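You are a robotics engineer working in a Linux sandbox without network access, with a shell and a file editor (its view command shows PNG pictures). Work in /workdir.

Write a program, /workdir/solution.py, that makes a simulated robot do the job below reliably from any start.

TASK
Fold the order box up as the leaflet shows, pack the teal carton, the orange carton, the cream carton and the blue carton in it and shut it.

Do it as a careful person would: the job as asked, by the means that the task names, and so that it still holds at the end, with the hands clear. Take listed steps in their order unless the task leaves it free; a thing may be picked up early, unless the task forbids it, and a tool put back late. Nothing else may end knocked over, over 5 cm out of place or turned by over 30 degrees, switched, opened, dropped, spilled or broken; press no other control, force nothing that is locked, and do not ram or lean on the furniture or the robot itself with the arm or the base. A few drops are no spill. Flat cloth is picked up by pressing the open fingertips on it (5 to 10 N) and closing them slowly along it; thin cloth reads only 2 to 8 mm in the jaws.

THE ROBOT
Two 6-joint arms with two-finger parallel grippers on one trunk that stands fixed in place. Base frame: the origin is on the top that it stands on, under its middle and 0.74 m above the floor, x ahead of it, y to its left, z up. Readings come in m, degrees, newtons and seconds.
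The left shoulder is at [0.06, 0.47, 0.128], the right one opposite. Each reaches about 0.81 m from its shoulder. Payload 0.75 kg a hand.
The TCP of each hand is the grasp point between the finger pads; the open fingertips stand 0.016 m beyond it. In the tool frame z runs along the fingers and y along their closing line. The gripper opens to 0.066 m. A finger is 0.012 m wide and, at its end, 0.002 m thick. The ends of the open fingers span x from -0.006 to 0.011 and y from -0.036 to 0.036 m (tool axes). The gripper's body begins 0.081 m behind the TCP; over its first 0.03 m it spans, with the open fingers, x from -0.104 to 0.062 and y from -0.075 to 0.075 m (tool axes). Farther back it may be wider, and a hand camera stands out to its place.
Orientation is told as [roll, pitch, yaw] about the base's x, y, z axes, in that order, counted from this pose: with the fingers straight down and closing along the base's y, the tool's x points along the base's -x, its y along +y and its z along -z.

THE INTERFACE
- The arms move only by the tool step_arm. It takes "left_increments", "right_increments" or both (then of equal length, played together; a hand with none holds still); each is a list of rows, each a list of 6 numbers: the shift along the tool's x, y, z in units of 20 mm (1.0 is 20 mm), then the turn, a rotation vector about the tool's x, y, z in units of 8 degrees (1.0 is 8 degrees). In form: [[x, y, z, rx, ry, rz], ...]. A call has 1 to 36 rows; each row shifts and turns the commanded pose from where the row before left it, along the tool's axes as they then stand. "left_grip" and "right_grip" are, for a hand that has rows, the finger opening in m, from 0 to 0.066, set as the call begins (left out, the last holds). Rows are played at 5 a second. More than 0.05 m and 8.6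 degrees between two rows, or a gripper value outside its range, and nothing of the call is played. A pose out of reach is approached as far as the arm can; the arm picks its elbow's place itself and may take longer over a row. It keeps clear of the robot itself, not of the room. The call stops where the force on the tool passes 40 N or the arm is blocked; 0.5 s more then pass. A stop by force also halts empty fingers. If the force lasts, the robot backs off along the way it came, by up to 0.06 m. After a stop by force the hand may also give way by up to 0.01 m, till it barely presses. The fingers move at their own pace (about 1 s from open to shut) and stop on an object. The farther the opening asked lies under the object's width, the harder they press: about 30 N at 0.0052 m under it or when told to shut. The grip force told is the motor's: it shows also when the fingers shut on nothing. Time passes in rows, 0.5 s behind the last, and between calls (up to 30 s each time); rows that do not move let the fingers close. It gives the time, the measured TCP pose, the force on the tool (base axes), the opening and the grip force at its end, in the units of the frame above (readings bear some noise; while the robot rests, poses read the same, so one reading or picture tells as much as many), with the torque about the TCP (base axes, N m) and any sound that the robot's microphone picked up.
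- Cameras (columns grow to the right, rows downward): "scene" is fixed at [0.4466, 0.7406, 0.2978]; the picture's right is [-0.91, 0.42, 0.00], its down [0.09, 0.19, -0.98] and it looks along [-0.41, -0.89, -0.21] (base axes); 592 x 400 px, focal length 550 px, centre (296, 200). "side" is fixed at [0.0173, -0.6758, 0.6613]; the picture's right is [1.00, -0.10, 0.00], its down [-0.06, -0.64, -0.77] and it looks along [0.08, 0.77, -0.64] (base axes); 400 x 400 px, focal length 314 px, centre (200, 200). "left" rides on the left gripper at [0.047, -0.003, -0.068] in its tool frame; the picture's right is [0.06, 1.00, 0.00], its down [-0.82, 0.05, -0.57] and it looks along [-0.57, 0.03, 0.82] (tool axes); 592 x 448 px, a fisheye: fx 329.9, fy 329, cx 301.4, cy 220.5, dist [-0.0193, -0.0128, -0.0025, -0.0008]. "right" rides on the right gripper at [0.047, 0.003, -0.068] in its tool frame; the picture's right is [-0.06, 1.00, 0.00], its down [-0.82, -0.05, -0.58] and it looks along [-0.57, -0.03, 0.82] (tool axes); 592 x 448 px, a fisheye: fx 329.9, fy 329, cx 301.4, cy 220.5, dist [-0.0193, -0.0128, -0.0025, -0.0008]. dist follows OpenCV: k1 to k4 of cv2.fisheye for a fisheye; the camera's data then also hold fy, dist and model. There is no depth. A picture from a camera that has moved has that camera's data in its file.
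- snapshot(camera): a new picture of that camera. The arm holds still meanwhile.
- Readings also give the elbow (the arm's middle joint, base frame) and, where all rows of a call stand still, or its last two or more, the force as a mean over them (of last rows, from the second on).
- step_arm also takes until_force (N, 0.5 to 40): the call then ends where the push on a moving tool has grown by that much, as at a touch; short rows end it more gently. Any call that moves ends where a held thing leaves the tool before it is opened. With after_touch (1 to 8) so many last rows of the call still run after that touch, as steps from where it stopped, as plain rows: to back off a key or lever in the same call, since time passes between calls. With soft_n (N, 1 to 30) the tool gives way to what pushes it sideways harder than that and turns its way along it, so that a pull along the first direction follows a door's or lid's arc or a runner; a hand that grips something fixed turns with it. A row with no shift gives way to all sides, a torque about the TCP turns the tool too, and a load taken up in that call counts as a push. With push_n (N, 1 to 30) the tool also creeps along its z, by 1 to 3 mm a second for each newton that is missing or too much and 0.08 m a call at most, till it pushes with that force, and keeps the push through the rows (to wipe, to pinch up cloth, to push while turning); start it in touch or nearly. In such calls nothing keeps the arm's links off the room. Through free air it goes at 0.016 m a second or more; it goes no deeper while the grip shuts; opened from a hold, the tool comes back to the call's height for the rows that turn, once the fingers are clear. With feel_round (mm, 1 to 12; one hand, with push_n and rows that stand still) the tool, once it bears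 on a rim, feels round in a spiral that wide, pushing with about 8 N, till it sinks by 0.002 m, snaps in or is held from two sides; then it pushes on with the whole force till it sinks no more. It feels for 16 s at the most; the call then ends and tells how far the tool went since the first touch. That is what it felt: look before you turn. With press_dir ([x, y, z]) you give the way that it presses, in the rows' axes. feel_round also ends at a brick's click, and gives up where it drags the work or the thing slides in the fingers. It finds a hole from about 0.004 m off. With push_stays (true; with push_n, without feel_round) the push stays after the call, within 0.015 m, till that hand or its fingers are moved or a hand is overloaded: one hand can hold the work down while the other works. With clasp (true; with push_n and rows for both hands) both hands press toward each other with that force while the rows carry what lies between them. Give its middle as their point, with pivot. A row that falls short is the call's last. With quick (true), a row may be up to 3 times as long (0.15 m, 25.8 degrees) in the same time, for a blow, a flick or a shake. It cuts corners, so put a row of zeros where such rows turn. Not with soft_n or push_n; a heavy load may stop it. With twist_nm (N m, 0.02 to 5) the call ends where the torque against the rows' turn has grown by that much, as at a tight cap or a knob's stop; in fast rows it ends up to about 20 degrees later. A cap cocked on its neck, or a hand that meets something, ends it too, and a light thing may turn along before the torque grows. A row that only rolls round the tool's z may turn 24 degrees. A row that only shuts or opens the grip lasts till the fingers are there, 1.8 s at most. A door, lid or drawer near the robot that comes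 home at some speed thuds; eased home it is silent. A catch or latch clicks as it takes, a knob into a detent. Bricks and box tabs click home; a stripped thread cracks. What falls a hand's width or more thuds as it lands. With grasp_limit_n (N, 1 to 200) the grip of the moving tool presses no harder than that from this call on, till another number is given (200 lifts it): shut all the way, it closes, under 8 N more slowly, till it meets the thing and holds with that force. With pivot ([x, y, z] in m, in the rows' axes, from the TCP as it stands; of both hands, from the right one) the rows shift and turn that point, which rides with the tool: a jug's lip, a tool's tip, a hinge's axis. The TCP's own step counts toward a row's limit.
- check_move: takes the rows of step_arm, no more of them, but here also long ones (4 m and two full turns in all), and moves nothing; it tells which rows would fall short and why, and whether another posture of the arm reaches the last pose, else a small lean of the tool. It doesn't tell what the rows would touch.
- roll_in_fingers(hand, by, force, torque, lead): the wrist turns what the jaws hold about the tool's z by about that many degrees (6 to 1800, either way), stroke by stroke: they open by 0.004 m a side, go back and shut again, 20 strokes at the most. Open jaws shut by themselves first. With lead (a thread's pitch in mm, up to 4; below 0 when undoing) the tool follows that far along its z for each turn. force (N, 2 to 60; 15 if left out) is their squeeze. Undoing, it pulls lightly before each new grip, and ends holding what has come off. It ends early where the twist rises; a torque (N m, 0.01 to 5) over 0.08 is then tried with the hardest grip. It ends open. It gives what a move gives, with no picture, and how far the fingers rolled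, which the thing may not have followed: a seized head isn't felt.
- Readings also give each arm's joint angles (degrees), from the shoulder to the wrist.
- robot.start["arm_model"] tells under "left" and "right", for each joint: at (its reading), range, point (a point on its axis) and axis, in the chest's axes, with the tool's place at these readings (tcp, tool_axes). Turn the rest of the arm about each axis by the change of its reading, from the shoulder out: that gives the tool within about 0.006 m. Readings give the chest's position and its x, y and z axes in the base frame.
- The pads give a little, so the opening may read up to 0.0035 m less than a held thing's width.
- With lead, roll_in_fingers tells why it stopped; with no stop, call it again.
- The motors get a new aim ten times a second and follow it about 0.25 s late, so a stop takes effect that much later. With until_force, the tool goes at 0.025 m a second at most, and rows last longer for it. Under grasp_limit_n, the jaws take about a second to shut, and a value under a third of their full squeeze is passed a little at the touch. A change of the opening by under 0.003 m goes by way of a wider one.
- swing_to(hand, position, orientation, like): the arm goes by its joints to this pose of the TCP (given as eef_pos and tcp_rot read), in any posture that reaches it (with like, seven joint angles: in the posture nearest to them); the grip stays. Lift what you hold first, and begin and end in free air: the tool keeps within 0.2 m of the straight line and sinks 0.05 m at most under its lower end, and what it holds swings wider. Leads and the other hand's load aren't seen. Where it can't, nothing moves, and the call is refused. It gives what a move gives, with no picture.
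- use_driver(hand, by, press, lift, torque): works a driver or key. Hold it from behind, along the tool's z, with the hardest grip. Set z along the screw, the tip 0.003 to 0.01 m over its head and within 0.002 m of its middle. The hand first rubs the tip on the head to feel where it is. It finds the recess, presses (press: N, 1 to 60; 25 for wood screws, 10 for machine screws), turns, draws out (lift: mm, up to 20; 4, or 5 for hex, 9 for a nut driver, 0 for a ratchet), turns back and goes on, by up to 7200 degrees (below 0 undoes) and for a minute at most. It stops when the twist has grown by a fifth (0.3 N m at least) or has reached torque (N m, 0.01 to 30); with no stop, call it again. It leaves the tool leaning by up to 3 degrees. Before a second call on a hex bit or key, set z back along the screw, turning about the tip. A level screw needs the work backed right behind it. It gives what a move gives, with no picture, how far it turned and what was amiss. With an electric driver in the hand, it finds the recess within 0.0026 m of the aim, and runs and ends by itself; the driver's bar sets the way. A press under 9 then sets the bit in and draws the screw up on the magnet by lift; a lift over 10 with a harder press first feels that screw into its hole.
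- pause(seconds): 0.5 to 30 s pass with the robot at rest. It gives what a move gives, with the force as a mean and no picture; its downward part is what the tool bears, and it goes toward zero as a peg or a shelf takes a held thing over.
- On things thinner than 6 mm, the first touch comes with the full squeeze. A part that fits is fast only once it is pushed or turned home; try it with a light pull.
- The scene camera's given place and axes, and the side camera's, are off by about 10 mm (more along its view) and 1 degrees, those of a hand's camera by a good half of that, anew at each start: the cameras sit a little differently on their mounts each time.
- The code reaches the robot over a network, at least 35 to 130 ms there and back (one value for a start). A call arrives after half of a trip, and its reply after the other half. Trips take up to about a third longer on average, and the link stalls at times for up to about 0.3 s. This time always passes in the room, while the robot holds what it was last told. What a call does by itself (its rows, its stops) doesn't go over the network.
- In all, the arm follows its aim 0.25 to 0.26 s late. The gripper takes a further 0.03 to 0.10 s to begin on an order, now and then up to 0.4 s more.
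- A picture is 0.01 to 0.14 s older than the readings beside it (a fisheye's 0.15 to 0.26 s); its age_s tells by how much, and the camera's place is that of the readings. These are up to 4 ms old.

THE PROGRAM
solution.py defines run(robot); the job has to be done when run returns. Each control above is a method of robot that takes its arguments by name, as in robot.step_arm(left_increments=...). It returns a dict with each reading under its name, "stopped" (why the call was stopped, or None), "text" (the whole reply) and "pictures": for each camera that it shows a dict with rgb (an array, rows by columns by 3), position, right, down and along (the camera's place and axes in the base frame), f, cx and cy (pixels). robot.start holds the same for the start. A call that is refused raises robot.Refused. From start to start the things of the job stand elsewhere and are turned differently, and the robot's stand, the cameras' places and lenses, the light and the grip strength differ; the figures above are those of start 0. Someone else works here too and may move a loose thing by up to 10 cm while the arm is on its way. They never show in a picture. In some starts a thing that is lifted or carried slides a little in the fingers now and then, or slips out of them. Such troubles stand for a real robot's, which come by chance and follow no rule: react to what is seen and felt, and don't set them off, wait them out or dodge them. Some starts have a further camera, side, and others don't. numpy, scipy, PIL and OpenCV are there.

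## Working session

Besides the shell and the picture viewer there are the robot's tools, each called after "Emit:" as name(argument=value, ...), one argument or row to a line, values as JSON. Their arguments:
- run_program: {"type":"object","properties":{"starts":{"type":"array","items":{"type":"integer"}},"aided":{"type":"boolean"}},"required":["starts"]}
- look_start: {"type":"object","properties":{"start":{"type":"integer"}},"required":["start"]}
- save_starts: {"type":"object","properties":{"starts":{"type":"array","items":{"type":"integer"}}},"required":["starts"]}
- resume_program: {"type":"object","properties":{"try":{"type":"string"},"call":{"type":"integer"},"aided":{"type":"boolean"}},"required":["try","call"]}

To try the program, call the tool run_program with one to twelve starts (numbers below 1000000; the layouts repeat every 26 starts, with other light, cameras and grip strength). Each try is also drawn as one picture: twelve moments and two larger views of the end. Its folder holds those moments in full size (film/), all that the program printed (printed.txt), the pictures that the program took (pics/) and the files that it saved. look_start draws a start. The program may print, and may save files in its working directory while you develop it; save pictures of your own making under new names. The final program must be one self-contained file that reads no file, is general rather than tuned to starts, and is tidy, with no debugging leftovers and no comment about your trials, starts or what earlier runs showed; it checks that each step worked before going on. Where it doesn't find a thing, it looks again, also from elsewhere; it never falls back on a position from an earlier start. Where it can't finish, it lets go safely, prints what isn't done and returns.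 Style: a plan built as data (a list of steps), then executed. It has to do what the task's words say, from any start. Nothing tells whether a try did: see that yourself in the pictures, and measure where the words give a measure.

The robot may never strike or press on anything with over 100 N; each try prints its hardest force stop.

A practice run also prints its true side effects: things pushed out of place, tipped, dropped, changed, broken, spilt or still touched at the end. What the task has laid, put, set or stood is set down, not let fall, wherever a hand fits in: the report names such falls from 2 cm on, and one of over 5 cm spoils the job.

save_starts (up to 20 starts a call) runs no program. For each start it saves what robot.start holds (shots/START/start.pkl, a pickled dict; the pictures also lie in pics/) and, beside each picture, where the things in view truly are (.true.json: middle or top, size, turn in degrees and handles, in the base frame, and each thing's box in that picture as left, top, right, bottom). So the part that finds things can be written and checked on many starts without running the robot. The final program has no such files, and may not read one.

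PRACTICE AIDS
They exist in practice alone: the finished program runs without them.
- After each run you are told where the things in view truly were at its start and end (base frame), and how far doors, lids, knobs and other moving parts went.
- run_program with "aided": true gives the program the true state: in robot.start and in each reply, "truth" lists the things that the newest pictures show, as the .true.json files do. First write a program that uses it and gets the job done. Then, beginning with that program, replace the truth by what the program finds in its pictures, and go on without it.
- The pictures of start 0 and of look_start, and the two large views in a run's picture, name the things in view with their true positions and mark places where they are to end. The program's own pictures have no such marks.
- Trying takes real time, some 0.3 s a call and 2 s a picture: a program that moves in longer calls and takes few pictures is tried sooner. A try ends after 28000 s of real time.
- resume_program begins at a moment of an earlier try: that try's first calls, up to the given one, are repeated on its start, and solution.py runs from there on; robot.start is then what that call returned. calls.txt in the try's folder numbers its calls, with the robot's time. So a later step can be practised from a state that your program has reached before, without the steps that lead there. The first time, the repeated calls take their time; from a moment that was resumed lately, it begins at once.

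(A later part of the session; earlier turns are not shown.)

```bash
cd /workdir; cat dev/p9_job.py
```

```text
# ---------------------------------------------------------------- the job

class Job(Eyes):
    """The steps of the job."""

    def go_over(self, reach):
        """Brings a hand to where its reach begins and makes sure that the box is still there."""
        self.travel(reach.arm, self.box @ reach.poses[0], reach.q[0], np.vstack(reach.points))
        expected = self.box
        self.glance(reach.arm)
        if np.any(np.greater(expected.gap(self.box), (0.014, 6))):
            raise Moved("the box is not where it was")

    def hold_down(self, reach, newtons):
        """Presses the shut fingers on the box; returns their pose."""
        self.go_over(reach)
        if reach.arm.width > 0.03:
            self.move({reach.arm: reach.poses[:1] * 2}, grip={reach.arm: 0.0})
        height = self.land(reach.arm, reach.poses[1:2], grip={reach.arm: 0.0})
        if height > 0.007:
            raise Trouble("the holding hand has come down on something else")
        pose = reach.poses[1].shifted(UP * height).pressing(newtons)
        self.move({reach.arm: [pose]})
        self.holder = reach.arm
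        return pose

    def clamp(self, reach):
        """Grips a wall; the rolled one gently, as a hard grip would draw its tabs up."""
        arm, pose = reach.arm, reach.poses[1]
        self.go_over(reach)
        self.move({arm: [reach.poses[0]] * 2 + [pose.shifted(UP * 0.002)]}, grip={arm: 0.03}, pace=0.012)
        self.move({arm: [pose.shifted(UP * 0.002)] * 5}, grip={arm: 0.0}, grasp_limit_n=reach.squeeze)
        self.holder = arm

    def bring(self, chart):
        """Moves the box till the hands can get at it for a task; returns their reaches."""
        for _ in range(14):
            cell, room = cell_of(self.box), chart.task.room_at(self.arms, self.box, self.room)
            route = [] if cramp_cost(room) + chart.later[cell] <= chart.moving[cell] + chart.effort * MOVE_COST else chart.route(self.box)
            place = route[-1] if route else self.box
            try:
                reaches = self.choose(chart.task, place)
            except Trouble:
                print('   no room at', place.p * 1e3, place.yaw)
                chart.avoid(place, 0)
                continue
            if not route:
                return reaches
            self.shift(route)
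        raise Trouble("there is no place with room for the hands")

    def shift(self, route):
        """Takes the box along stations, as far as one hold on it reaches."""
        print('   shift',np.round(self.box.p[:2]*1e3),round(self.box.yaw),'->',np.round(route[-1].p[:2]*1e3),round(route[-1].yaw),len(route))
        way = [self.box] + route
        for _ in range(2):
            way[1:-1] = [a.toward(c, 0.5).toward(b, 0.34) for a, b, c in zip(way, way[1:], way[2:])]
        motions = [self.box.inv() @ place for place in way[1:]]
        while True:
            try:
                work, *helps = self.choose(moving_task(self.angles, motions[::-2][::-1]))
                break
            except Trouble:
                if len(motions) == 1:
                    raise
                motions = motions[:len(motions) * 2 // 3]
        if helps:
            self.slide([work, *helps], motions)
        else:
            self.clamp(work)
            self.move({work.arm: [motion @ work.poses[1].shifted(UP * 0.002) for motion in motions]}, pace=0.018, swing=7)
        self.box = self.box @ motions[-1]
        self.let_go()
        self.look(self.arms if helps else [work.arm])

    def slide(self, reaches, motions):
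        """Both hands press on the flat blank and take it along; the one that has farther to go presses harder."""
        ways = [motions[-1] @ reach.poses[1].p - reach.poses[1].p for reach in reaches]
        lengths = np.linalg.norm(ways, axis=1)
        paths = {}
        for reach, way, length in zip(reaches, ways, lengths):
            pose = self.hold_down(reach, 5 + 7 * length / lengths.max())
            pull = 9 * way / max(length, 0.01) * length / lengths.max()
            paths[reach.arm] = [Pose((motion @ pose).p, (motion @ pose).R, pose.push + pull) for motion in motions]
        self.move(paths, pace=0.012, swing=4)
        self.lift(reaches[0].arm)

    def rear_tip(self, work):
        """Where the rear fingertip is, in the crease frame."""
        return (self.box @ work.frame).inv() @ (work.arm.tip @ [0, -np.sign(work.spin) * work.arm.width / 2, 0])

    def prise(self, work, lifting=6.0, squeeze=11.5):
        """Presses a finger pad against a flat panel's edge and lifts it by friction, till the crease gives.

        The jaws, closing with a limited force, keep the pad pressed on however the arms give way."""
        arm, length, rise = work.arm, work.length, min(0.58 * work.length, 0.036)

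        def at(x, z, push=(0, 0)):
            return prising(work.frame, work.spin, x - length, z, push).shifted(UP * table)

        table = 0.0
        self.land(arm, [at(-0.005, 0.001)], grip={arm: PRISE_WIDTH})
        table, push = self.rear_tip(work)[2], 1.2 * squeeze
        self.move({arm: [at(-0.005 * (1 - k), 0, (push * k, -3 - 0.3 * push * k)) for k in (0.33, 0.67, 1)]})
        o = f'prise z0={table*1e3:.1f} g{arm.squeeze}'
        for _ in range(3):
            if arm.squeeze > 0.45 * squeeze or push > 21:
                break
            push += min(7, 2.6 * (0.55 * squeeze - arm.squeeze))
            self.move({arm: [at(0, 0, (push, -3 - 0.25 * push))]}); o += f' g{arm.squeeze}'
        o += f' N{push:.0f} at{(self.rear_tip(work)+[length,0,0])*1e3} z{((self.box @ work.frame).inv() @ arm.tip).R[:,2]}'
        arc = [at(length - np.sqrt(length ** 2 - z ** 2), z, (push, lifting * min(1, z / 0.008) - push * z / length))
               for z in np.linspace(0, rise, 9)[1:]]
        self.move({arm: [self.box.inv() @ arm.goal] * 4 + arc}, pace=0.008, wait=2, grip={arm: 0.0}, grasp_limit_n=squeeze)
        o += f' -> g{arm.squeeze} w{arm.width*1e3:.0f} at{self.rear_tip(work)*1e3} {self.rig.robot.ang()}'
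        self.move({arm: [at(0, rise), at(-0.003, 0.06), work.poses[0]]}, pace=0.015, grip={arm: min(arm.width + 0.005, OPEN)}, grasp_limit_n=200)
        print(o)

    def prise_up(self, name, work, hold, **style):
        self.hold_down(hold, 23)
        self.go_over(work)
        for _ in range(4):
            if edge_height(name, self.angles) < 0.0045:
                self.prise(work, **style)
                self.glance(work.arm, [name] if "side" in name else ["front", "top", "inner"])
        if edge_height(name, self.angles) < 0.0045:
            raise Trouble(f"the {name} does not come up")

    @staticmethod
    def scooping(work, x, z, push=(0, 0)):
        return work.frame @ rear_finger(x, z, work.lean, work.spin, SCOOP_WIDTH, push, work.skew)

    def scoop(self, work, onward, clear=0.005):
        """Gets the rear finger under a prised panel and goes on through places of the crease frame."""
        length, clear = work.length, clear + abs(work.skew) / 12000
        table = self.land(work.arm, [self.scooping(work, -length - 0.012, 0.035), self.scooping(work, -length - clear, 0.0015)],
                          grip={work.arm: SCOOP_WIDTH}, swing=7.7)
        report(self.rig, f'land {table*1e3:.1f}', self.box, [work.arm])
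        under = [(x - length, z + max(table, -0.0015)) for x, z in ((-0.004, 0.003), (-0.001, 0.004), (0.002, 0.005), (0.005, 0.006))]
        self.move({work.arm: [self.scooping(work, *place) for place in under + onward]}, pace=0.012)
        report(self.rig, 'top', self.box)

    def carry_over(self, work, top, seconds, inset, first):
        """Folds a panel far past upright and holds it there, so that it springs back to about upright."""
        arm, length = work.arm, work.length

        def place(angle, newtons=4.5):
            radius = length - np.interp(angle, [20, 55, 120, 145], [inset, 0.011, 0.011, 0.008])
            return *on_arc(angle, radius, np.interp(angle, [10, 50], [0.005, 0.002])), arc_force(angle, 0, newtons)

        first([place(angle) for angle in np.linspace(0.85 / length, top - 12, 16)])
        for angle, newtons in ((top - 6, 5), (top, 6), (top, 10), (top, 15), (top, 20)):
            x, _, z = self.rear_tip(work)
            print('   over', newtons, np.degrees(np.arctan2(z - CARD / 2, -x)) + 6, np.hypot(x, z), arm.force, self.rig.robot.ang())
            if np.degrees(np.arctan2(z - CARD / 2, -x)) + 6 > top - 3:
                break
            if np.linalg.norm(arm.force) > 27:
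                self.rig.pause(2)
            self.move({arm: [self.scooping(work, *place(angle, newtons))]}, wait=2)
        self.rig.pause(seconds)
        report(self.rig, 'held', self.box)
        back = [place(angle, 0) for angle in np.linspace(top, 60, 7)]
        self.move({arm: [self.scooping(work, *place) for place in back + [(-length, 0.045), (-length, 0.08)]]})

    def fold_side(self, work, hold, name, top, seconds):
        self.prise_up(name, work, hold)
        self.carry_over(work, top, seconds, 0.006, lambda places: self.scoop(work, places))

    def fold_flap(self, work, hold, name, top, seconds):
        """Lets the lid hover till a finger is under the flap's edge, then presses it down on the table."""
        self.go_over(hold)
        pose = hold.poses[1]
        pose = pose.shifted(UP * self.land(hold.arm, [pose], grip={hold.arm: 0.0}))
        report(self.rig, 'lid down', self.box, [hold.arm])
        self.move({hold.arm: [pose.shifted(UP * 0.012)]})
        self.holder, self.angles["floor"] = hold.arm, self.angles["back"]
        self.go_over(work)
        self.scoop(work, [(0.011 - work.length, 0.006)], clear=0.01)

        def first(places):
            self.move({hold.arm: [pose.shifted(UP * 0.006).pressing(4), pose.pressing(12), pose.pressing(22)],
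                       work.arm: [self.scooping(work, *places[0])]}, wait=1)
            report(self.rig, 'pressed', self.box)
            lift = 0.0
            for part in (places[1:3], places[3:5], places[5:8]):
                self.move({work.arm: [self.scooping(work, *place).shifted(UP * lift) for place in part]}, pace=0.012)
                report(self.rig, f'first {lift*1e3:.0f}', self.box)
                lift = np.clip(lift + 0.8 * (part[-1][1] - self.rear_tip(work)[2] - 0.001), 0, 0.009)
            self.move({work.arm: [self.scooping(work, *place).shifted(UP * lift * max(0.7 - i / 4, 0))
                                  for i, place in enumerate(places[8:])]}, pace=0.012)

        self.carry_over(work, top, seconds, 0.011, first)

    def fold_ear(self, work, hold, name, top):
        arm, side = work.arm, PANELS[name][0]
        self.hold_down(hold, 14)
        self.go_over(work)

        def at(angle, upright=88.0):
            return astride(**work.grip, angles={name: angle, side: upright})

        start = max(self.angles[name], 0)
        first = Pose(at(self.angles[name], self.angles[side]).p, at(start, self.angles[side]).R)
        self.move({arm: [first.shifted(UP * 0.03), first.shifted(UP * 0.03), first]}, grip={arm: 0.04}, pace=0.01)
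        self.move({arm: [first] * 2 + [at(angle) for angle in np.linspace(start, top, 23)]}, grip={arm: 0.001}, pace=0.008, swing=7.7)
        report(self.rig, 'ear', self.box)
        self.rig.pause(2)
        self.move({arm: [at(angle) for angle in np.linspace(top, 86, 12)[1:]]}, swing=7.7)
        self.move({arm: [at(86), at(86), at(86).shifted(UP * 0.045)]}, grip={arm: 0.025}, pace=0.015)

    def bend_front(self, work, hold):
        """Bends the inner wall over, pressed on the table so that the narrow top panel stays flat, and lifts the front wall by it."""
        arm = work.arm

        def fork(front, bend, push=(0, 0)):
            pose = inner_wall_fork(work.spin, front, bend)
            return Pose(pose.p, pose.R, (0, *push))

        self.prise_up("inner", work, hold, lifting=4.0)
        self.scoop(work, [(-0.089, 0.014, (0, 2)), (-0.081, 0.026, (1, 2)), (-0.076, 0.029, (2, 2)), (-0.061, 0.013, (3, 0))])
        self.move({arm: [fork(5, 45)]}, grip={arm: 0.001}, pace=0.007, wait=2)
        report(self.rig, 'fork', self.box)
        self.move({arm: [fork(0, bend, (0, -15)) for bend in np.linspace(52, 90, 6)]}, swing=7.7)
        report(self.rig, 'half', self.box)
        self.move({arm: [fork(0, bend, (0, -15)) for bend in np.linspace(90, work.bend, 7)[1:]]}, swing=7.7)
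        report(self.rig, 'bent', self.box)
        self.rig.pause(4)
        self.move({arm: [fork(front, 112 - front, arc_force(front, 0, 5)) for front in (3, 12, 25, 45, 60)]}, pace=0.008, wait=2)
        report(self.rig, 'lifted', self.box)
        last = fork(28, 62)
        self.move({arm: [fork(44, 58), last]}, swing=7.7)
        self.move({arm: [last, last, last.shifted(-0.06 * last.R[:, 2])]}, grip={arm: 0.04}, pace=0.015)

    def roll_front(self, work, hold, press):
        """Pushes the front wall up, rolls the inner wall over and holds it there while the other hand presses it home."""
        arm, clicks = work.arm, self.rig.clicks
        self.hold_down(hold, 20)
        self.go_over(work)
        found = max(self.angles["front"], 18)
        stages = [(found, 0.064, 0.006), (found, 0.04, 0.005)] + [
            (angle, 0.039 + angle / 18000, 0.002, 5) for angle in np.linspace(found, 90, 9)[1:]]
        path = [lifting_front(work.u, work.spin, *stage) for stage in stages]
        self.move({arm: [path[0].shifted(UP * 0.04)] * 2 + path[:2]}, grip={arm: OPEN}, pace=0.012)
        report(self.rig, 'under', self.box, [arm])
        self.move({arm: path[2:]}, pace=0.012)
        report(self.rig, 'up', self.box, [arm])
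        sink = 0.0
        for stage in ROLL:
            pose = rolling(work.u, work.spin, *stage)
            self.move({arm: [pose.shifted(-UP * sink)]}, grip={arm: stage[2]}, pace=0.007)
            report(self.rig, f'roll {stage}', self.box, [arm])
            if arm.squeeze > 3.5 and stage[1] > 50 or arm.width > stage[2] + 0.01:
                raise Trouble("the fingers have caught the inner wall's edge")
            sink = np.clip(sink + 0.7 * (arm.tip.p[2] - pose.p[2] - 0.003), 0, 0.016)
        if arm.squeeze < 2:
            raise Trouble("the inner wall has not come along")
        home = pose.shifted([0, -0.0682 - pose.p[1], 0]).pressing(0)
        self.move({arm: [home.shifted(-UP * sink).pressing(6)] * 4}, grip={arm: 0.0})
        report(self.rig, 'home', self.box)
        for newtons in (-12, 8, -16, 8, -16, 8, -18):
            if arm.width > 0.0105:
                self.move({arm: [home.pressing(newtons)] * 2 + [home]})
                report(self.rig, f'wiggle {newtons}', self.box)
        if not 0.006 < arm.width < 0.012:
            raise Trouble("the inner wall does not come up to the ears")
        self.move({arm: [home]}, grip={arm: 0.0}, grasp_limit_n=16)
        self.angles.update({"front": 90, "top": 60, "inner": 120, "left side": 90, "right side": 90})
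        self.let_go()
        self.holder = arm
        self.travel(press.arm, self.box @ press.poses[0], press.q[0])
        self.glance(press.arm, ["top", "inner"])
        top = press.poses[1]
        top, low = top.shifted(UP * (self.land(press.arm, [top]) - 0.002)), home.shifted(UP * -0.002).pressing(6)
        report(self.rig, 'landed', self.box)
        self.move({press.arm: [top.pressing(27)], arm: [low]}, wait=1)
        report(self.rig, 'press', self.box)
        for limit in (10, 6):
            self.move({arm: [low] * 3}, grip={arm: 0.0}, grasp_limit_n=limit)
            report(self.rig, f'limit {limit}', self.box)
        if self.rig.clicks < clicks + 2:
            self.move({press.arm: [top.shifted(UP * -0.0015).pressing(30)]}, wait=2)
            report(self.rig, 'press', self.box)
        self.move({arm: [home] * 5}, grip={arm: 0.055}, grasp_limit_n=200)
        report(self.rig, 'open', self.box)
        self.move({press.arm: [top, top.shifted(UP * 0.06)], arm: [home, home.shifted(UP * 0.07)]})
        self.holder = None

    def crease_back(self, work, hold, top):
        """Tips the box against the held back wall; once it stands again, the back wall and the lid slope up."""
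        arm, rest = work.arm, 0.6 * (top - 14)
        self.hold_down(hold, 20)
        self.go_over(work)
        self.clamp(work)
        self.holder, grip = hold.arm, work.poses[1].shifted(UP * 0.002)
        for angles in (np.linspace(0, 18, 5)[1:], np.linspace(18, top, 4)[1:]):
            self.move({arm: [(tipping(angle) @ grip).pressing(-3) for angle in angles]}, pace=0.012)
            report(self.rig, 'tip', self.box)
        self.rig.pause(2)
        last = tipping(rest) @ grip
        self.move({arm: [tipping((top + rest) / 2) @ grip, last]}, pace=0.012)
        report(self.rig, 'back', self.box)
        self.move({arm: [last] * 3 + [last.shifted(-0.05 * last.R[:, 2])]}, grip={arm: 0.03}, pace=0.015, grasp_limit_n=200)

    def raise_lid(self, work, hold):
        arm = work.arm
        self.hold_down(hold, 16)
        self.go_over(work)
        arc = [lid_push(*stage, *work.style) for a, b in zip(RAISING, RAISING[1:]) for stage in np.linspace(a, b, 4, endpoint=False)]
        self.move({arm: work.poses[:1] * 3 + arc + work.poses[-1:]}, grip={arm: SCOOP_WIDTH}, pace=0.018)
        report(self.rig, 'raised', self.box)
        self.rig.pause(3)
        last = lid_push(62, 0, *work.style)
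        self.move({arm: arc[:5:-1] + [last, last.shifted(-0.06 * last.R[:, 2])]}, pace=0.025)

    def pack(self, _, name, hands):
        expected = self.cartons.get(name) or self.find_carton(name)
        work, = self.choose(carton_task(self.angles, self.box.inv() @ expected, PLACES[name]))
        arm = work.arm
        self.travel(arm, self.box @ work.poses[0], work.q[0], np.vstack(work.points))
        if arm.width < OPEN - 0.002:
            self.rig.move({arm: [arm.goal] * 2}, grip={arm: OPEN})
        carton = self.find_carton(name, arm)
        if np.any(np.greater(expected.gap(carton), (0.025, 20))):
            raise Moved(f"the {name} carton is not where it was")
        self.taking = gripping(carton, *work.grip)
        self.rig.move({arm: [self.taking.shifted(UP * 0.04), self.taking]}, pace=0.015)
        report(self.rig, 'down', self.box, [arm])
        self.rig.move({arm: [self.taking] * 5}, grip={arm: 0.0}, grasp_limit_n=18)
        report(self.rig, 'grip', self.box, [arm])
        del self.cartons[name]
        if abs(arm.width + 0.001 - CARTONS[name][1]) > 0.005:
            raise Trouble(f"the fingers have missed the {name} carton")
        corners = np.array(list(itertools.product(np.linspace(-0.5, 0.5, 4), (-0.5, 0, 0.5), (0, 1)))) * CARTONS[name]
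        arm.load = (self.taking.inv() @ carton) @ corners
        setting = work.poses[3] @ Pose(-(arm.tip.inv() @ self.taking.p) * [1, 0, 1])
        self.lift(arm, 0.06)
        self.travel(arm, self.box @ work.poses[2], work.q[2], np.vstack(work.points))
        self.glance(arm)
        inward = [0, -0.3 * PLACES[name].p[1], 0]
        self.move({arm: [setting.shifted(UP * z + inward) for z in (0.065, 0.028)] + [setting.shifted(UP * 0.026)]}, pace=0.015, wait=1)
        self.put_down(arm, (self.box @ setting).shifted((arm.goal.p - arm.tip.p) * [0.7, 0.7, 0]))
        self.cartons[name] = self.box @ PLACES[name]
        self.find_carton(name, arm)

    def put_down(self, arm, pose):
        self.rig.move({arm: [pose.shifted(UP * z) for z in (0.016, 0.008, 0.003, -0.001)]}, pace=0.015)
        report(self.rig, 'set', self.box, [arm])
        arm.load = arm.load[:0]
        self.rig.move({arm: [pose] * 3 + [pose.shifted(UP * z) for z in (0.02, 0.07)]},
                      grip={arm: min(arm.width + 0.008, OPEN)}, grasp_limit_n=200, pace=0.015)

    def shut(self, work, stop):
        """Pushes the lid over, tucks its flap in with the flank of the other hand, and presses it down till it is level."""
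        arm, off = work.arm, dict.fromkeys(self.arms, 0.0)

        def lid(angle, newtons=4):
            return closing(90, angle, *work.style).pressing(newtons).shifted(UP * off[arm])

        def tuck(v, z, overhang, newtons=0):
            return tucking(v, z, overhang, *stop.style, newtons).shifted(UP * off[stop.arm])

        def lower(angle, stride, most):
            """Presses the lid down to an angle, unless the hand's lag shows that something is in the way."""
            height, pose = closing(90, angle, *work.style).p[2], self.box.inv() @ arm.goal
            while arm.tip.p[2] > height and arm.tip.p[2] - arm.goal.p[2] < most:
                pose = pose.shifted(-np.clip(arm.tip.p[2] - height, 0.0015, stride) * UP)
                self.move({arm: [pose]}, wait=1)
                report(self.rig, f'push {(arm.tip.p[2] - height)*1e3:.1f}', self.box)
            return arm.tip.p[2] < height + 0.001

        self.go_over(stop)
        self.move({stop.arm: [stop.poses[1].shifted([0, -0.012, 0.012]), stop.poses[1]]}, grip={stop.arm: 0.0}, pace=0.012)
        self.holder = stop.arm
        self.travel(arm, self.box @ work.poses[0], work.q[0], np.vstack(work.points))
        bent = max(self.angles["lid"] - 9, 0)
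        rising = [closing(back, bent, *work.style) for back in np.linspace(self.angles["back"] - 14, 90, 7)]
        self.move({arm: [work.poses[1], *rising]}, grip={arm: 0.0}, pace=0.015)
        report(self.rig, 'push', self.box)
        self.move({arm: [lid(angle, angle / 14) for angle in np.linspace(bent, 56, 6)[1:]]}, pace=0.012)
        report(self.rig, 'push', self.box)
        self.move({stop.arm: [tuck(*TUCKING[0]).shifted(UP * 0.008), tuck(*TUCKING[0])]})
        off = {each: each.goal.p[2] - each.tip.p[2] for each in off}
        report(self.rig, 'ready', self.box)
        self.move({arm: [lid(64)], stop.arm: [tuck(*TUCKING[0])]}, pace=0.008)
        report(self.rig, 'ready', self.box)
        self.move({stop.arm: [tuck(*TUCKING[1], 1), tuck(*TUCKING[2], 3)]}, pace=0.008)
        report(self.rig, 'tuck', self.box)
        v, z, overhang = TUCKING[-1]
        for deeper in (0, 0.0025, 0.005):
            self.move({arm: [lid(64)], stop.arm: [tuck(v + deeper, z, overhang, 4)]}, pace=0.008, wait=1)
            report(self.rig, 'tuck', self.box)
            self.move({arm: [lid(69, 6), lid(75, 7)]}, pace=0.005, wait=1)
            report(self.rig, 'tuck', self.box)
            if lower(78, 0.004, 0.009):
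                break
        else:
            raise Trouble("the flap does not go in")
        self.move({arm: [lid(80, 5)], stop.arm: [tuck(v - 0.04, z + 0.004, overhang)]}, pace=0.008)
        report(self.rig, 'out', self.box)
        self.move({arm: [lid(86, 5)]}, pace=0.005, wait=1)
        report(self.rig, 'push', self.box)
        lower(90, 0.003, 0.005)
        self.rig.pause(3)
        self.move({arm: [lid(90, 0).shifted(UP * 0.015), lid(90, 0).shifted([0, 0.06, 0.09])], stop.arm: [stop.poses[0]]})
        self.holder = None

    def recover(self, step):
        """Takes the hands off the box, puts a carton back where it was taken, and looks how things stand."""
        self.holder, self.angles["floor"] = None, 0.0
        stuck = sorted(self.arms, key=lambda arm: arm.goal.push[2], reverse=True)
        for _ in range(2):
            stuck = [arm for arm in stuck if not self.withdraw(arm)]
        if stuck:
            raise Trouble(f"the {stuck[0].name} hand does not come free")
        for arm in self.arms:
            if len(arm.load):
                above = self.taking.shifted(UP * 0.06)
                self.travel(arm, above, arm.joints_along(above)[0])
                self.put_down(arm, self.taking)
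        self.look(self.arms, step.result, step.least)

    def is_done(self, step):
        name = step.settings.get("name")
        if name in CARTONS:
            return name in self.cartons and np.all(np.abs(self.box.inv() @ self.cartons[name].p) < [0.08, 0.055, 0.03])
        return all(sum(self.angles[name] for name in names.split(" + ")) >= least for names, least in step.least.items())

    def do(self, step, chart):
        """Does a step and checks it. After a failure it is tried again, then also with the box at another place."""
        failures = 0
        for _ in range(8):
            try:
                getattr(self, step.action)(*self.bring(chart), **step.settings)
                self.angles.update(step.result, floor=0.0)
                if self.holder:
                    self.let_go()
                if step.result:
                    self.look(self.arms, step.result, step.least)
                failures += 1
            except Trouble as trouble:
                print(f"{step.words}: {trouble}")
                self.recover(step)
                failures += not isinstance(trouble, Moved)
            self.say(step.words)
            if self.is_done(step):
                return
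            if failures >= 2 and self.angles["lid"] < 25:
                chart.avoid(self.box, 1)
            if failures >= 5:
                break
        raise Trouble("it does not work")

    def clear_hands(self):
        """Sets down what a hand still holds and takes both away from the box."""
        self.holder = None
        for arm in self.arms:
            with contextlib.suppress(Trouble):
                if len(arm.load):
                    self.put_down(arm, arm.tip.shifted(UP * (0.01 - arm.tip.p[2])))
                self.withdraw(arm)
        for arm in self.arms * 2 if self.room else ():
            with contextlib.suppress(Trouble):
                self.park(arm)
```

```bash
cd /workdir; cat dev/p9_plan.py; cat dev/p8_eyes.py
```

```text
# ---------------------------------------------------------------- the plan

Step = collections.namedtuple("Step", "words task action settings result least")


def make_plan(packer):
    """The steps: their names, how the hands can do them, what they do, the angles that they leave and the least that will do."""
    plan = [Step(f"fold the {side} side up", side_task, "fold_side", dict(name=f"{side} side", top=152, seconds=8),
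                 {f"{side} side": 90, f"{side} front ear": -32, f"{side} back ear": -32}, {f"{side} side": 84})
            for side in ("left", "right")]
    plan += [Step(f"turn the {ear} in", ear_task, "fold_ear", dict(name=ear, top=160), {ear: 86}, {ear: 72})
             for ear in ("right front ear", "right back ear", "left back ear", "left front ear")]
    plan += [Step("bend the front wall up", bend_task, "bend_front", {}, roll_state(25, 60), {"front": 15, "top + inner": 45}),
             Step("roll the inner wall into its slots", roll_task, "roll_front", {},
                  {**roll_state(90, 180), "left side": 90, "right side": 90}, {"front": 80, "top + inner": 150}),
             Step("crease the back wall", tipping_task, "crease_back", dict(top=33), {"back": 11}, {"back": 5})]
    plan += [Step(f"fold the {name} up", flap_task, "fold_flap", dict(name=name, top=top, seconds=seconds), {name: rest}, {name: least})
             for name, top, seconds, rest, least in (("flap", 116, 1, 60, 48), ("left wing", 160, 6, 90, 82), ("right wing", 160, 6, 90, 82))]
    plan += [Step("raise the lid", raising_task, "raise_lid", {}, {"back": 48, "lid": 6}, {"back": 30})]
    plan += [Step(f"pack the {name} carton", packing_task, "pack", dict(name=name, hands=[packer]), {}, {}) for name in CARTONS]
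    plan += [Step("shut the lid", shut_task, "shut", {}, {"back": 90, "lid": 90, "flap": 88}, {"back": 80, "back + lid": 175})]
    return plan


def make_charts(plan, angles, arms, room):
    """A chart for each step, worked out from the last one back."""
    befores, charts, later = [], [], np.zeros([len(axis) for axis in STATIONS])
    for step in plan:
        befores.append(angles)
        angles = {**angles, **step.result}
    for step, before in zip(plan[::-1], befores[::-1]):
        same = step.task is packing_task and step is not plan[-2]
        charts.insert(0, charts[0] if same else Chart(step.task(before, **step.settings), before, arms, room, later))
        later = charts[0].total
    return charts


def run(robot):
    job, plan = Job(robot), None
    try:
        job.survey()
        plan = make_plan(job.packer)
        for step, chart in zip(list(plan), make_charts(plan, job.angles, job.arms, job.room)):
            job.do(step, chart)
            plan.remove(step)
    except Trouble as trouble:
        print(f"Stopped: {trouble}. Not done: {', '.join(step.words for step in plan) if plan else 'the whole job'}.")
    job.clear_hands()


# ---------------------------------------------------------------- the eyes

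# Lookouts of the hands: x, y toward the arm's own side, z, heading from straight across, lean and spin.
OVERVIEWS = [(0.2, 0.25, 0.22, 0, 0, 0), (0.27, 0.24, 0.25, -30, 0, 0), (0.19, 0.27, 0.25, 35, 0, 0)]
SIGHTINGS = [(0.22, 0.15, 0.1, 0, 0, 0), (0.24, 0.16, 0.06, 0, 30, 0), (0.23, 0.15, 0.1, 0, 30, 55), (0.19, 0.15, 0.1, 0, 0, -50),
             (0.21, 0.15, 0.1, 0, 30, -70), (0.22, 0.16, 0.12, 0, -10, 40)]


class Eyes(Hands):
    """Finding things and keeping track of them."""

    def views(self, arms):
        """Pictures of hand cameras, taken once the arms have come to rest."""
        self.rig.pause(0.5)
        for arm in arms:
            if arm is not self.holder:
                arm.learn_trailing()
        return [View(self.rig.picture(arm.name), arm, self.other(arm)) for arm in arms]

    @staticmethod
    def lookout(arm, x, y, z, heading, lean=0, spin=0):
        side = np.sign(arm.shoulder[1])
        return Pose([x, y * side, z], hand_rot((heading - 90) * side, lean, spin * side))

    def survey(self):
        """Finds the flat blank and what stands round it, and learns the arms' errors."""
        for arm in self.arms:
            self.rig.sync(arm)
        for overview in OVERVIEWS:
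            self.rig.move({arm: [self.lookout(arm, *overview)] for arm in self.arms}, grip=dict.fromkeys(self.arms, OPEN), pace=0.03)
            views = self.views(self.arms)
            self.box = find_blank(views)
            if self.box and self.learn_errors(views):
                self.find_room(views)
                return
        raise Trouble("the flat order box is not to be seen")

    def learn_errors(self, views):
        """Looks at the blank from many sides; tells whether these sightings agree."""
        sightings, tips = [], {arm: [] for arm in self.arms}

        def add(views):
            for view in views:
                fit, tip = fit_flat(view, self.box), fingertips_in_camera(view)
                sightings.extend([(view, *fit)] if fit else [])
                tips[view.arm].extend([tip] if tip is not None else [])

        add(views)
        self.box, _ = calibrate(self.arms, sightings, tips, self.box)
        middle = np.clip((self.box @ [0, (0.21 - self.box.p[0]) / self.box.R[0, 1], 0])[1], -0.07, 0.07)
        for sighting in SIGHTINGS:
            try:
                self.rig.move({arm: [self.lookout(arm, *sighting).shifted([0, middle, 0])] for arm in self.arms}, pace=0.03)
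                add(self.views(self.arms))
            except Trouble as trouble:
                print('   skipped', trouble)
                for arm in self.arms:
                    self.rig.sync(arm)
        self.box, misses = calibrate(self.arms, sightings, tips, self.box)
        print('   misses', misses, np.array([s[0].share for s in sightings]))
        agreeing = [view.arm for (view, *_), miss in zip(sightings, misses) if miss < 5]
        return all(agreeing.count(arm) >= 5 and tips[arm] for arm in self.arms)

    def find_room(self, views):
        """Finds the tray with the cartons, the table's edge beyond the blank's front and the leaflet beyond its lid."""
        way, flat = np.sign(self.box.R[0, 1]), list(panel_blocks(self.box, {}).values())
        self.rig.move({arm: [self.lookout(arm, 0.2, 0.23, 0.2, 0), self.lookout(arm, 0.18 + 0.1 * way, 0.23, 0.2, 70 * way)]
                       for arm in self.arms}, pace=0.03)
        ahead = self.views(self.arms)
        leaflet = find_leaflet(ahead, self.box, way)
        self.room = Room([leaflet], (-1, 1))
        for more in itertools.chain([views + ahead], self.overviews()):
            tray = find_thing(TRAY, more, flat)
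            if tray:
                break
        else:
            raise Trouble("the tray is not to be seen")
        tray = (tray, np.array([-0.087, -0.102, -CARD]), np.array([0.087, 0.102, 0.021]))
        edge = find_table_edge(views, self.box.p[0], -way, flat + [tray])
        self.room = Room([tray, leaflet], sorted((edge, way)))
        self.packer = "left" if tray[0].p[1] > 0 else "right"
        self.cartons = {name: pose for name, shape in SHAPES.items() if (pose := find_thing(shape, more, flat))}
        print('   room', tray[0].p * 1e3, tray[0].yaw, edge, list(self.cartons))

    def overviews(self, middle=0.0):
        """Views from one pair of lookouts after the other."""
        for overview in OVERVIEWS:
            for arm in sorted(self.arms, key=lambda each: -each.tip.p[2]):
                with contextlib.suppress(Trouble):
                    tip = self.lookout(arm, *overview).shifted([0, middle, 0])
                    self.travel(arm, tip, arm.joints_along(tip)[0])
                    self.rig.move({arm: [tip] * 4}, grip={} if len(arm.load) else {arm: OPEN})
            yield self.views(self.arms)

    def fit_box(self, views, loose, reach):
        """Fits the box to views. The loose creases may stand anyhow, and the box up to some distance from where it was."""
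        state, floor = box_state(self.box, self.angles), 6 if self.angles["floor"] else 0.2
        spread = np.r_[0.004, 0.004, 1e-5, 1.5, floor, [15 if name in loose else 2 for name in CREASES]]
        free = np.r_[[False] * 5, [name in loose for name in CREASES]]
        low, high = (np.r_[state[:5], [ends.get(name.split()[-1], usual) for name in CREASES]]
                     for ends, usual in (({"ear": -45}, -3), ({"top": 92, "inner": 125}, 100)))

        def draw(random):
            chance, drawn = random.random(len(state)), np.where(free, random.uniform(low, high), state + random.normal(0, 14, len(state)))
            drawn[(chance > np.where(free, 0.55, 0.1)) | (np.arange(len(state)) < 5)] = np.nan
            if chance[0] < (0.7 if reach > 0.02 else 0.25):
                drawn[:4] = state[:4] + random.uniform(-1, 1, 4) * [1, 1, 0, 300] * reach * random.uniform(0.3, 1)
            return drawn

        cartons = [block for name, pose in self.cartons.items() for block in SHAPES[name].blocks([pose])]
        fit = Fit(BOX, views, state, spread, cartons)
        match = fit.search(fit.settle(), draw, int(8 + 25 * min(len(loose), 4) + 3000 * max(reach - 0.015, 0)))
        return fit, match

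    def take_over(self, fit, match):
        x, y, _, yaw, _, *angles = fit.state(match)
        self.box = on_table(x, y, yaw)
        self.angles.update(zip(CREASES, angles))
        if self.angles["front"] > 80 and self.angles["top"] + self.angles["inner"] > 150:
            self.angles.update(roll_state(90, 180))

    def glance(self, arm, loose=()):
        """Looks at the box from where a hand is, for that hand. The holding hand goes on by what it has seen itself."""
        fit, match = self.fit_box(self.views([arm]), loose, 0.012)
        if match.share < 0.9 and match.amount > 10:
            raise Moved("the box does not look as it should")
        self.kept = {} if arm is self.holder else {self.holder: self.kept.get(self.holder, self.box)}
        self.take_over(fit, match)

    def look(self, arms, loose=(), wanted=None):
        """Looks at the box from where the hands are, and from elsewhere if that leaves doubt or does not show the wanted angles."""
        views, wanted, self.kept = [], wanted or {}, {}
        sums = [np.r_[np.zeros(5), [name in names.split(" + ") for name in CREASES]] for names in wanted]
        for count, more in enumerate(itertools.chain([self.views(arms)], self.overviews(np.clip(self.box.p[1], -0.06, 0.06)))):
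            views += more
            fit, match = self.fit_box(views, loose, 0.015)
            if match.share < 1.65:
                fit, match = max((fit, match), self.fit_box(views, loose, 0.05 + 0.06 * count), key=lambda pair: pair[1].score)
            clear = max(fit.doubt(match, np.eye(4)[i]) for i in (0, 1)) < 0.003 and all(fit.doubt(match, each) < 4 for each in sums)
            shown = all(fit.state(match) @ each >= least for each, least in zip(sums, wanted.values()))
            print('   look', count, np.array(match[:3]), clear, shown)
            if clear and (shown or count) and match.share > (1.9 if wanted else 1.7) - 0.22 * count:
                return self.take_over(fit, match)
        raise Trouble("the box is not to be made out")

    def find_carton(self, name, arm=None):
        """Looks for a carton from where a hand is, and from elsewhere."""
        expected, views = self.cartons.pop(name, None), []
        others = [*panel_blocks(self.box, self.angles).values()]
        for more in itertools.chain([self.views([arm])] if arm else [], self.overviews()):
            views += more
            pose = find_thing(SHAPES[name], views, others, expected)
            if pose:
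                self.cartons[name] = pose
                return pose
        raise Trouble(f"the {name} carton is not to be seen")
```

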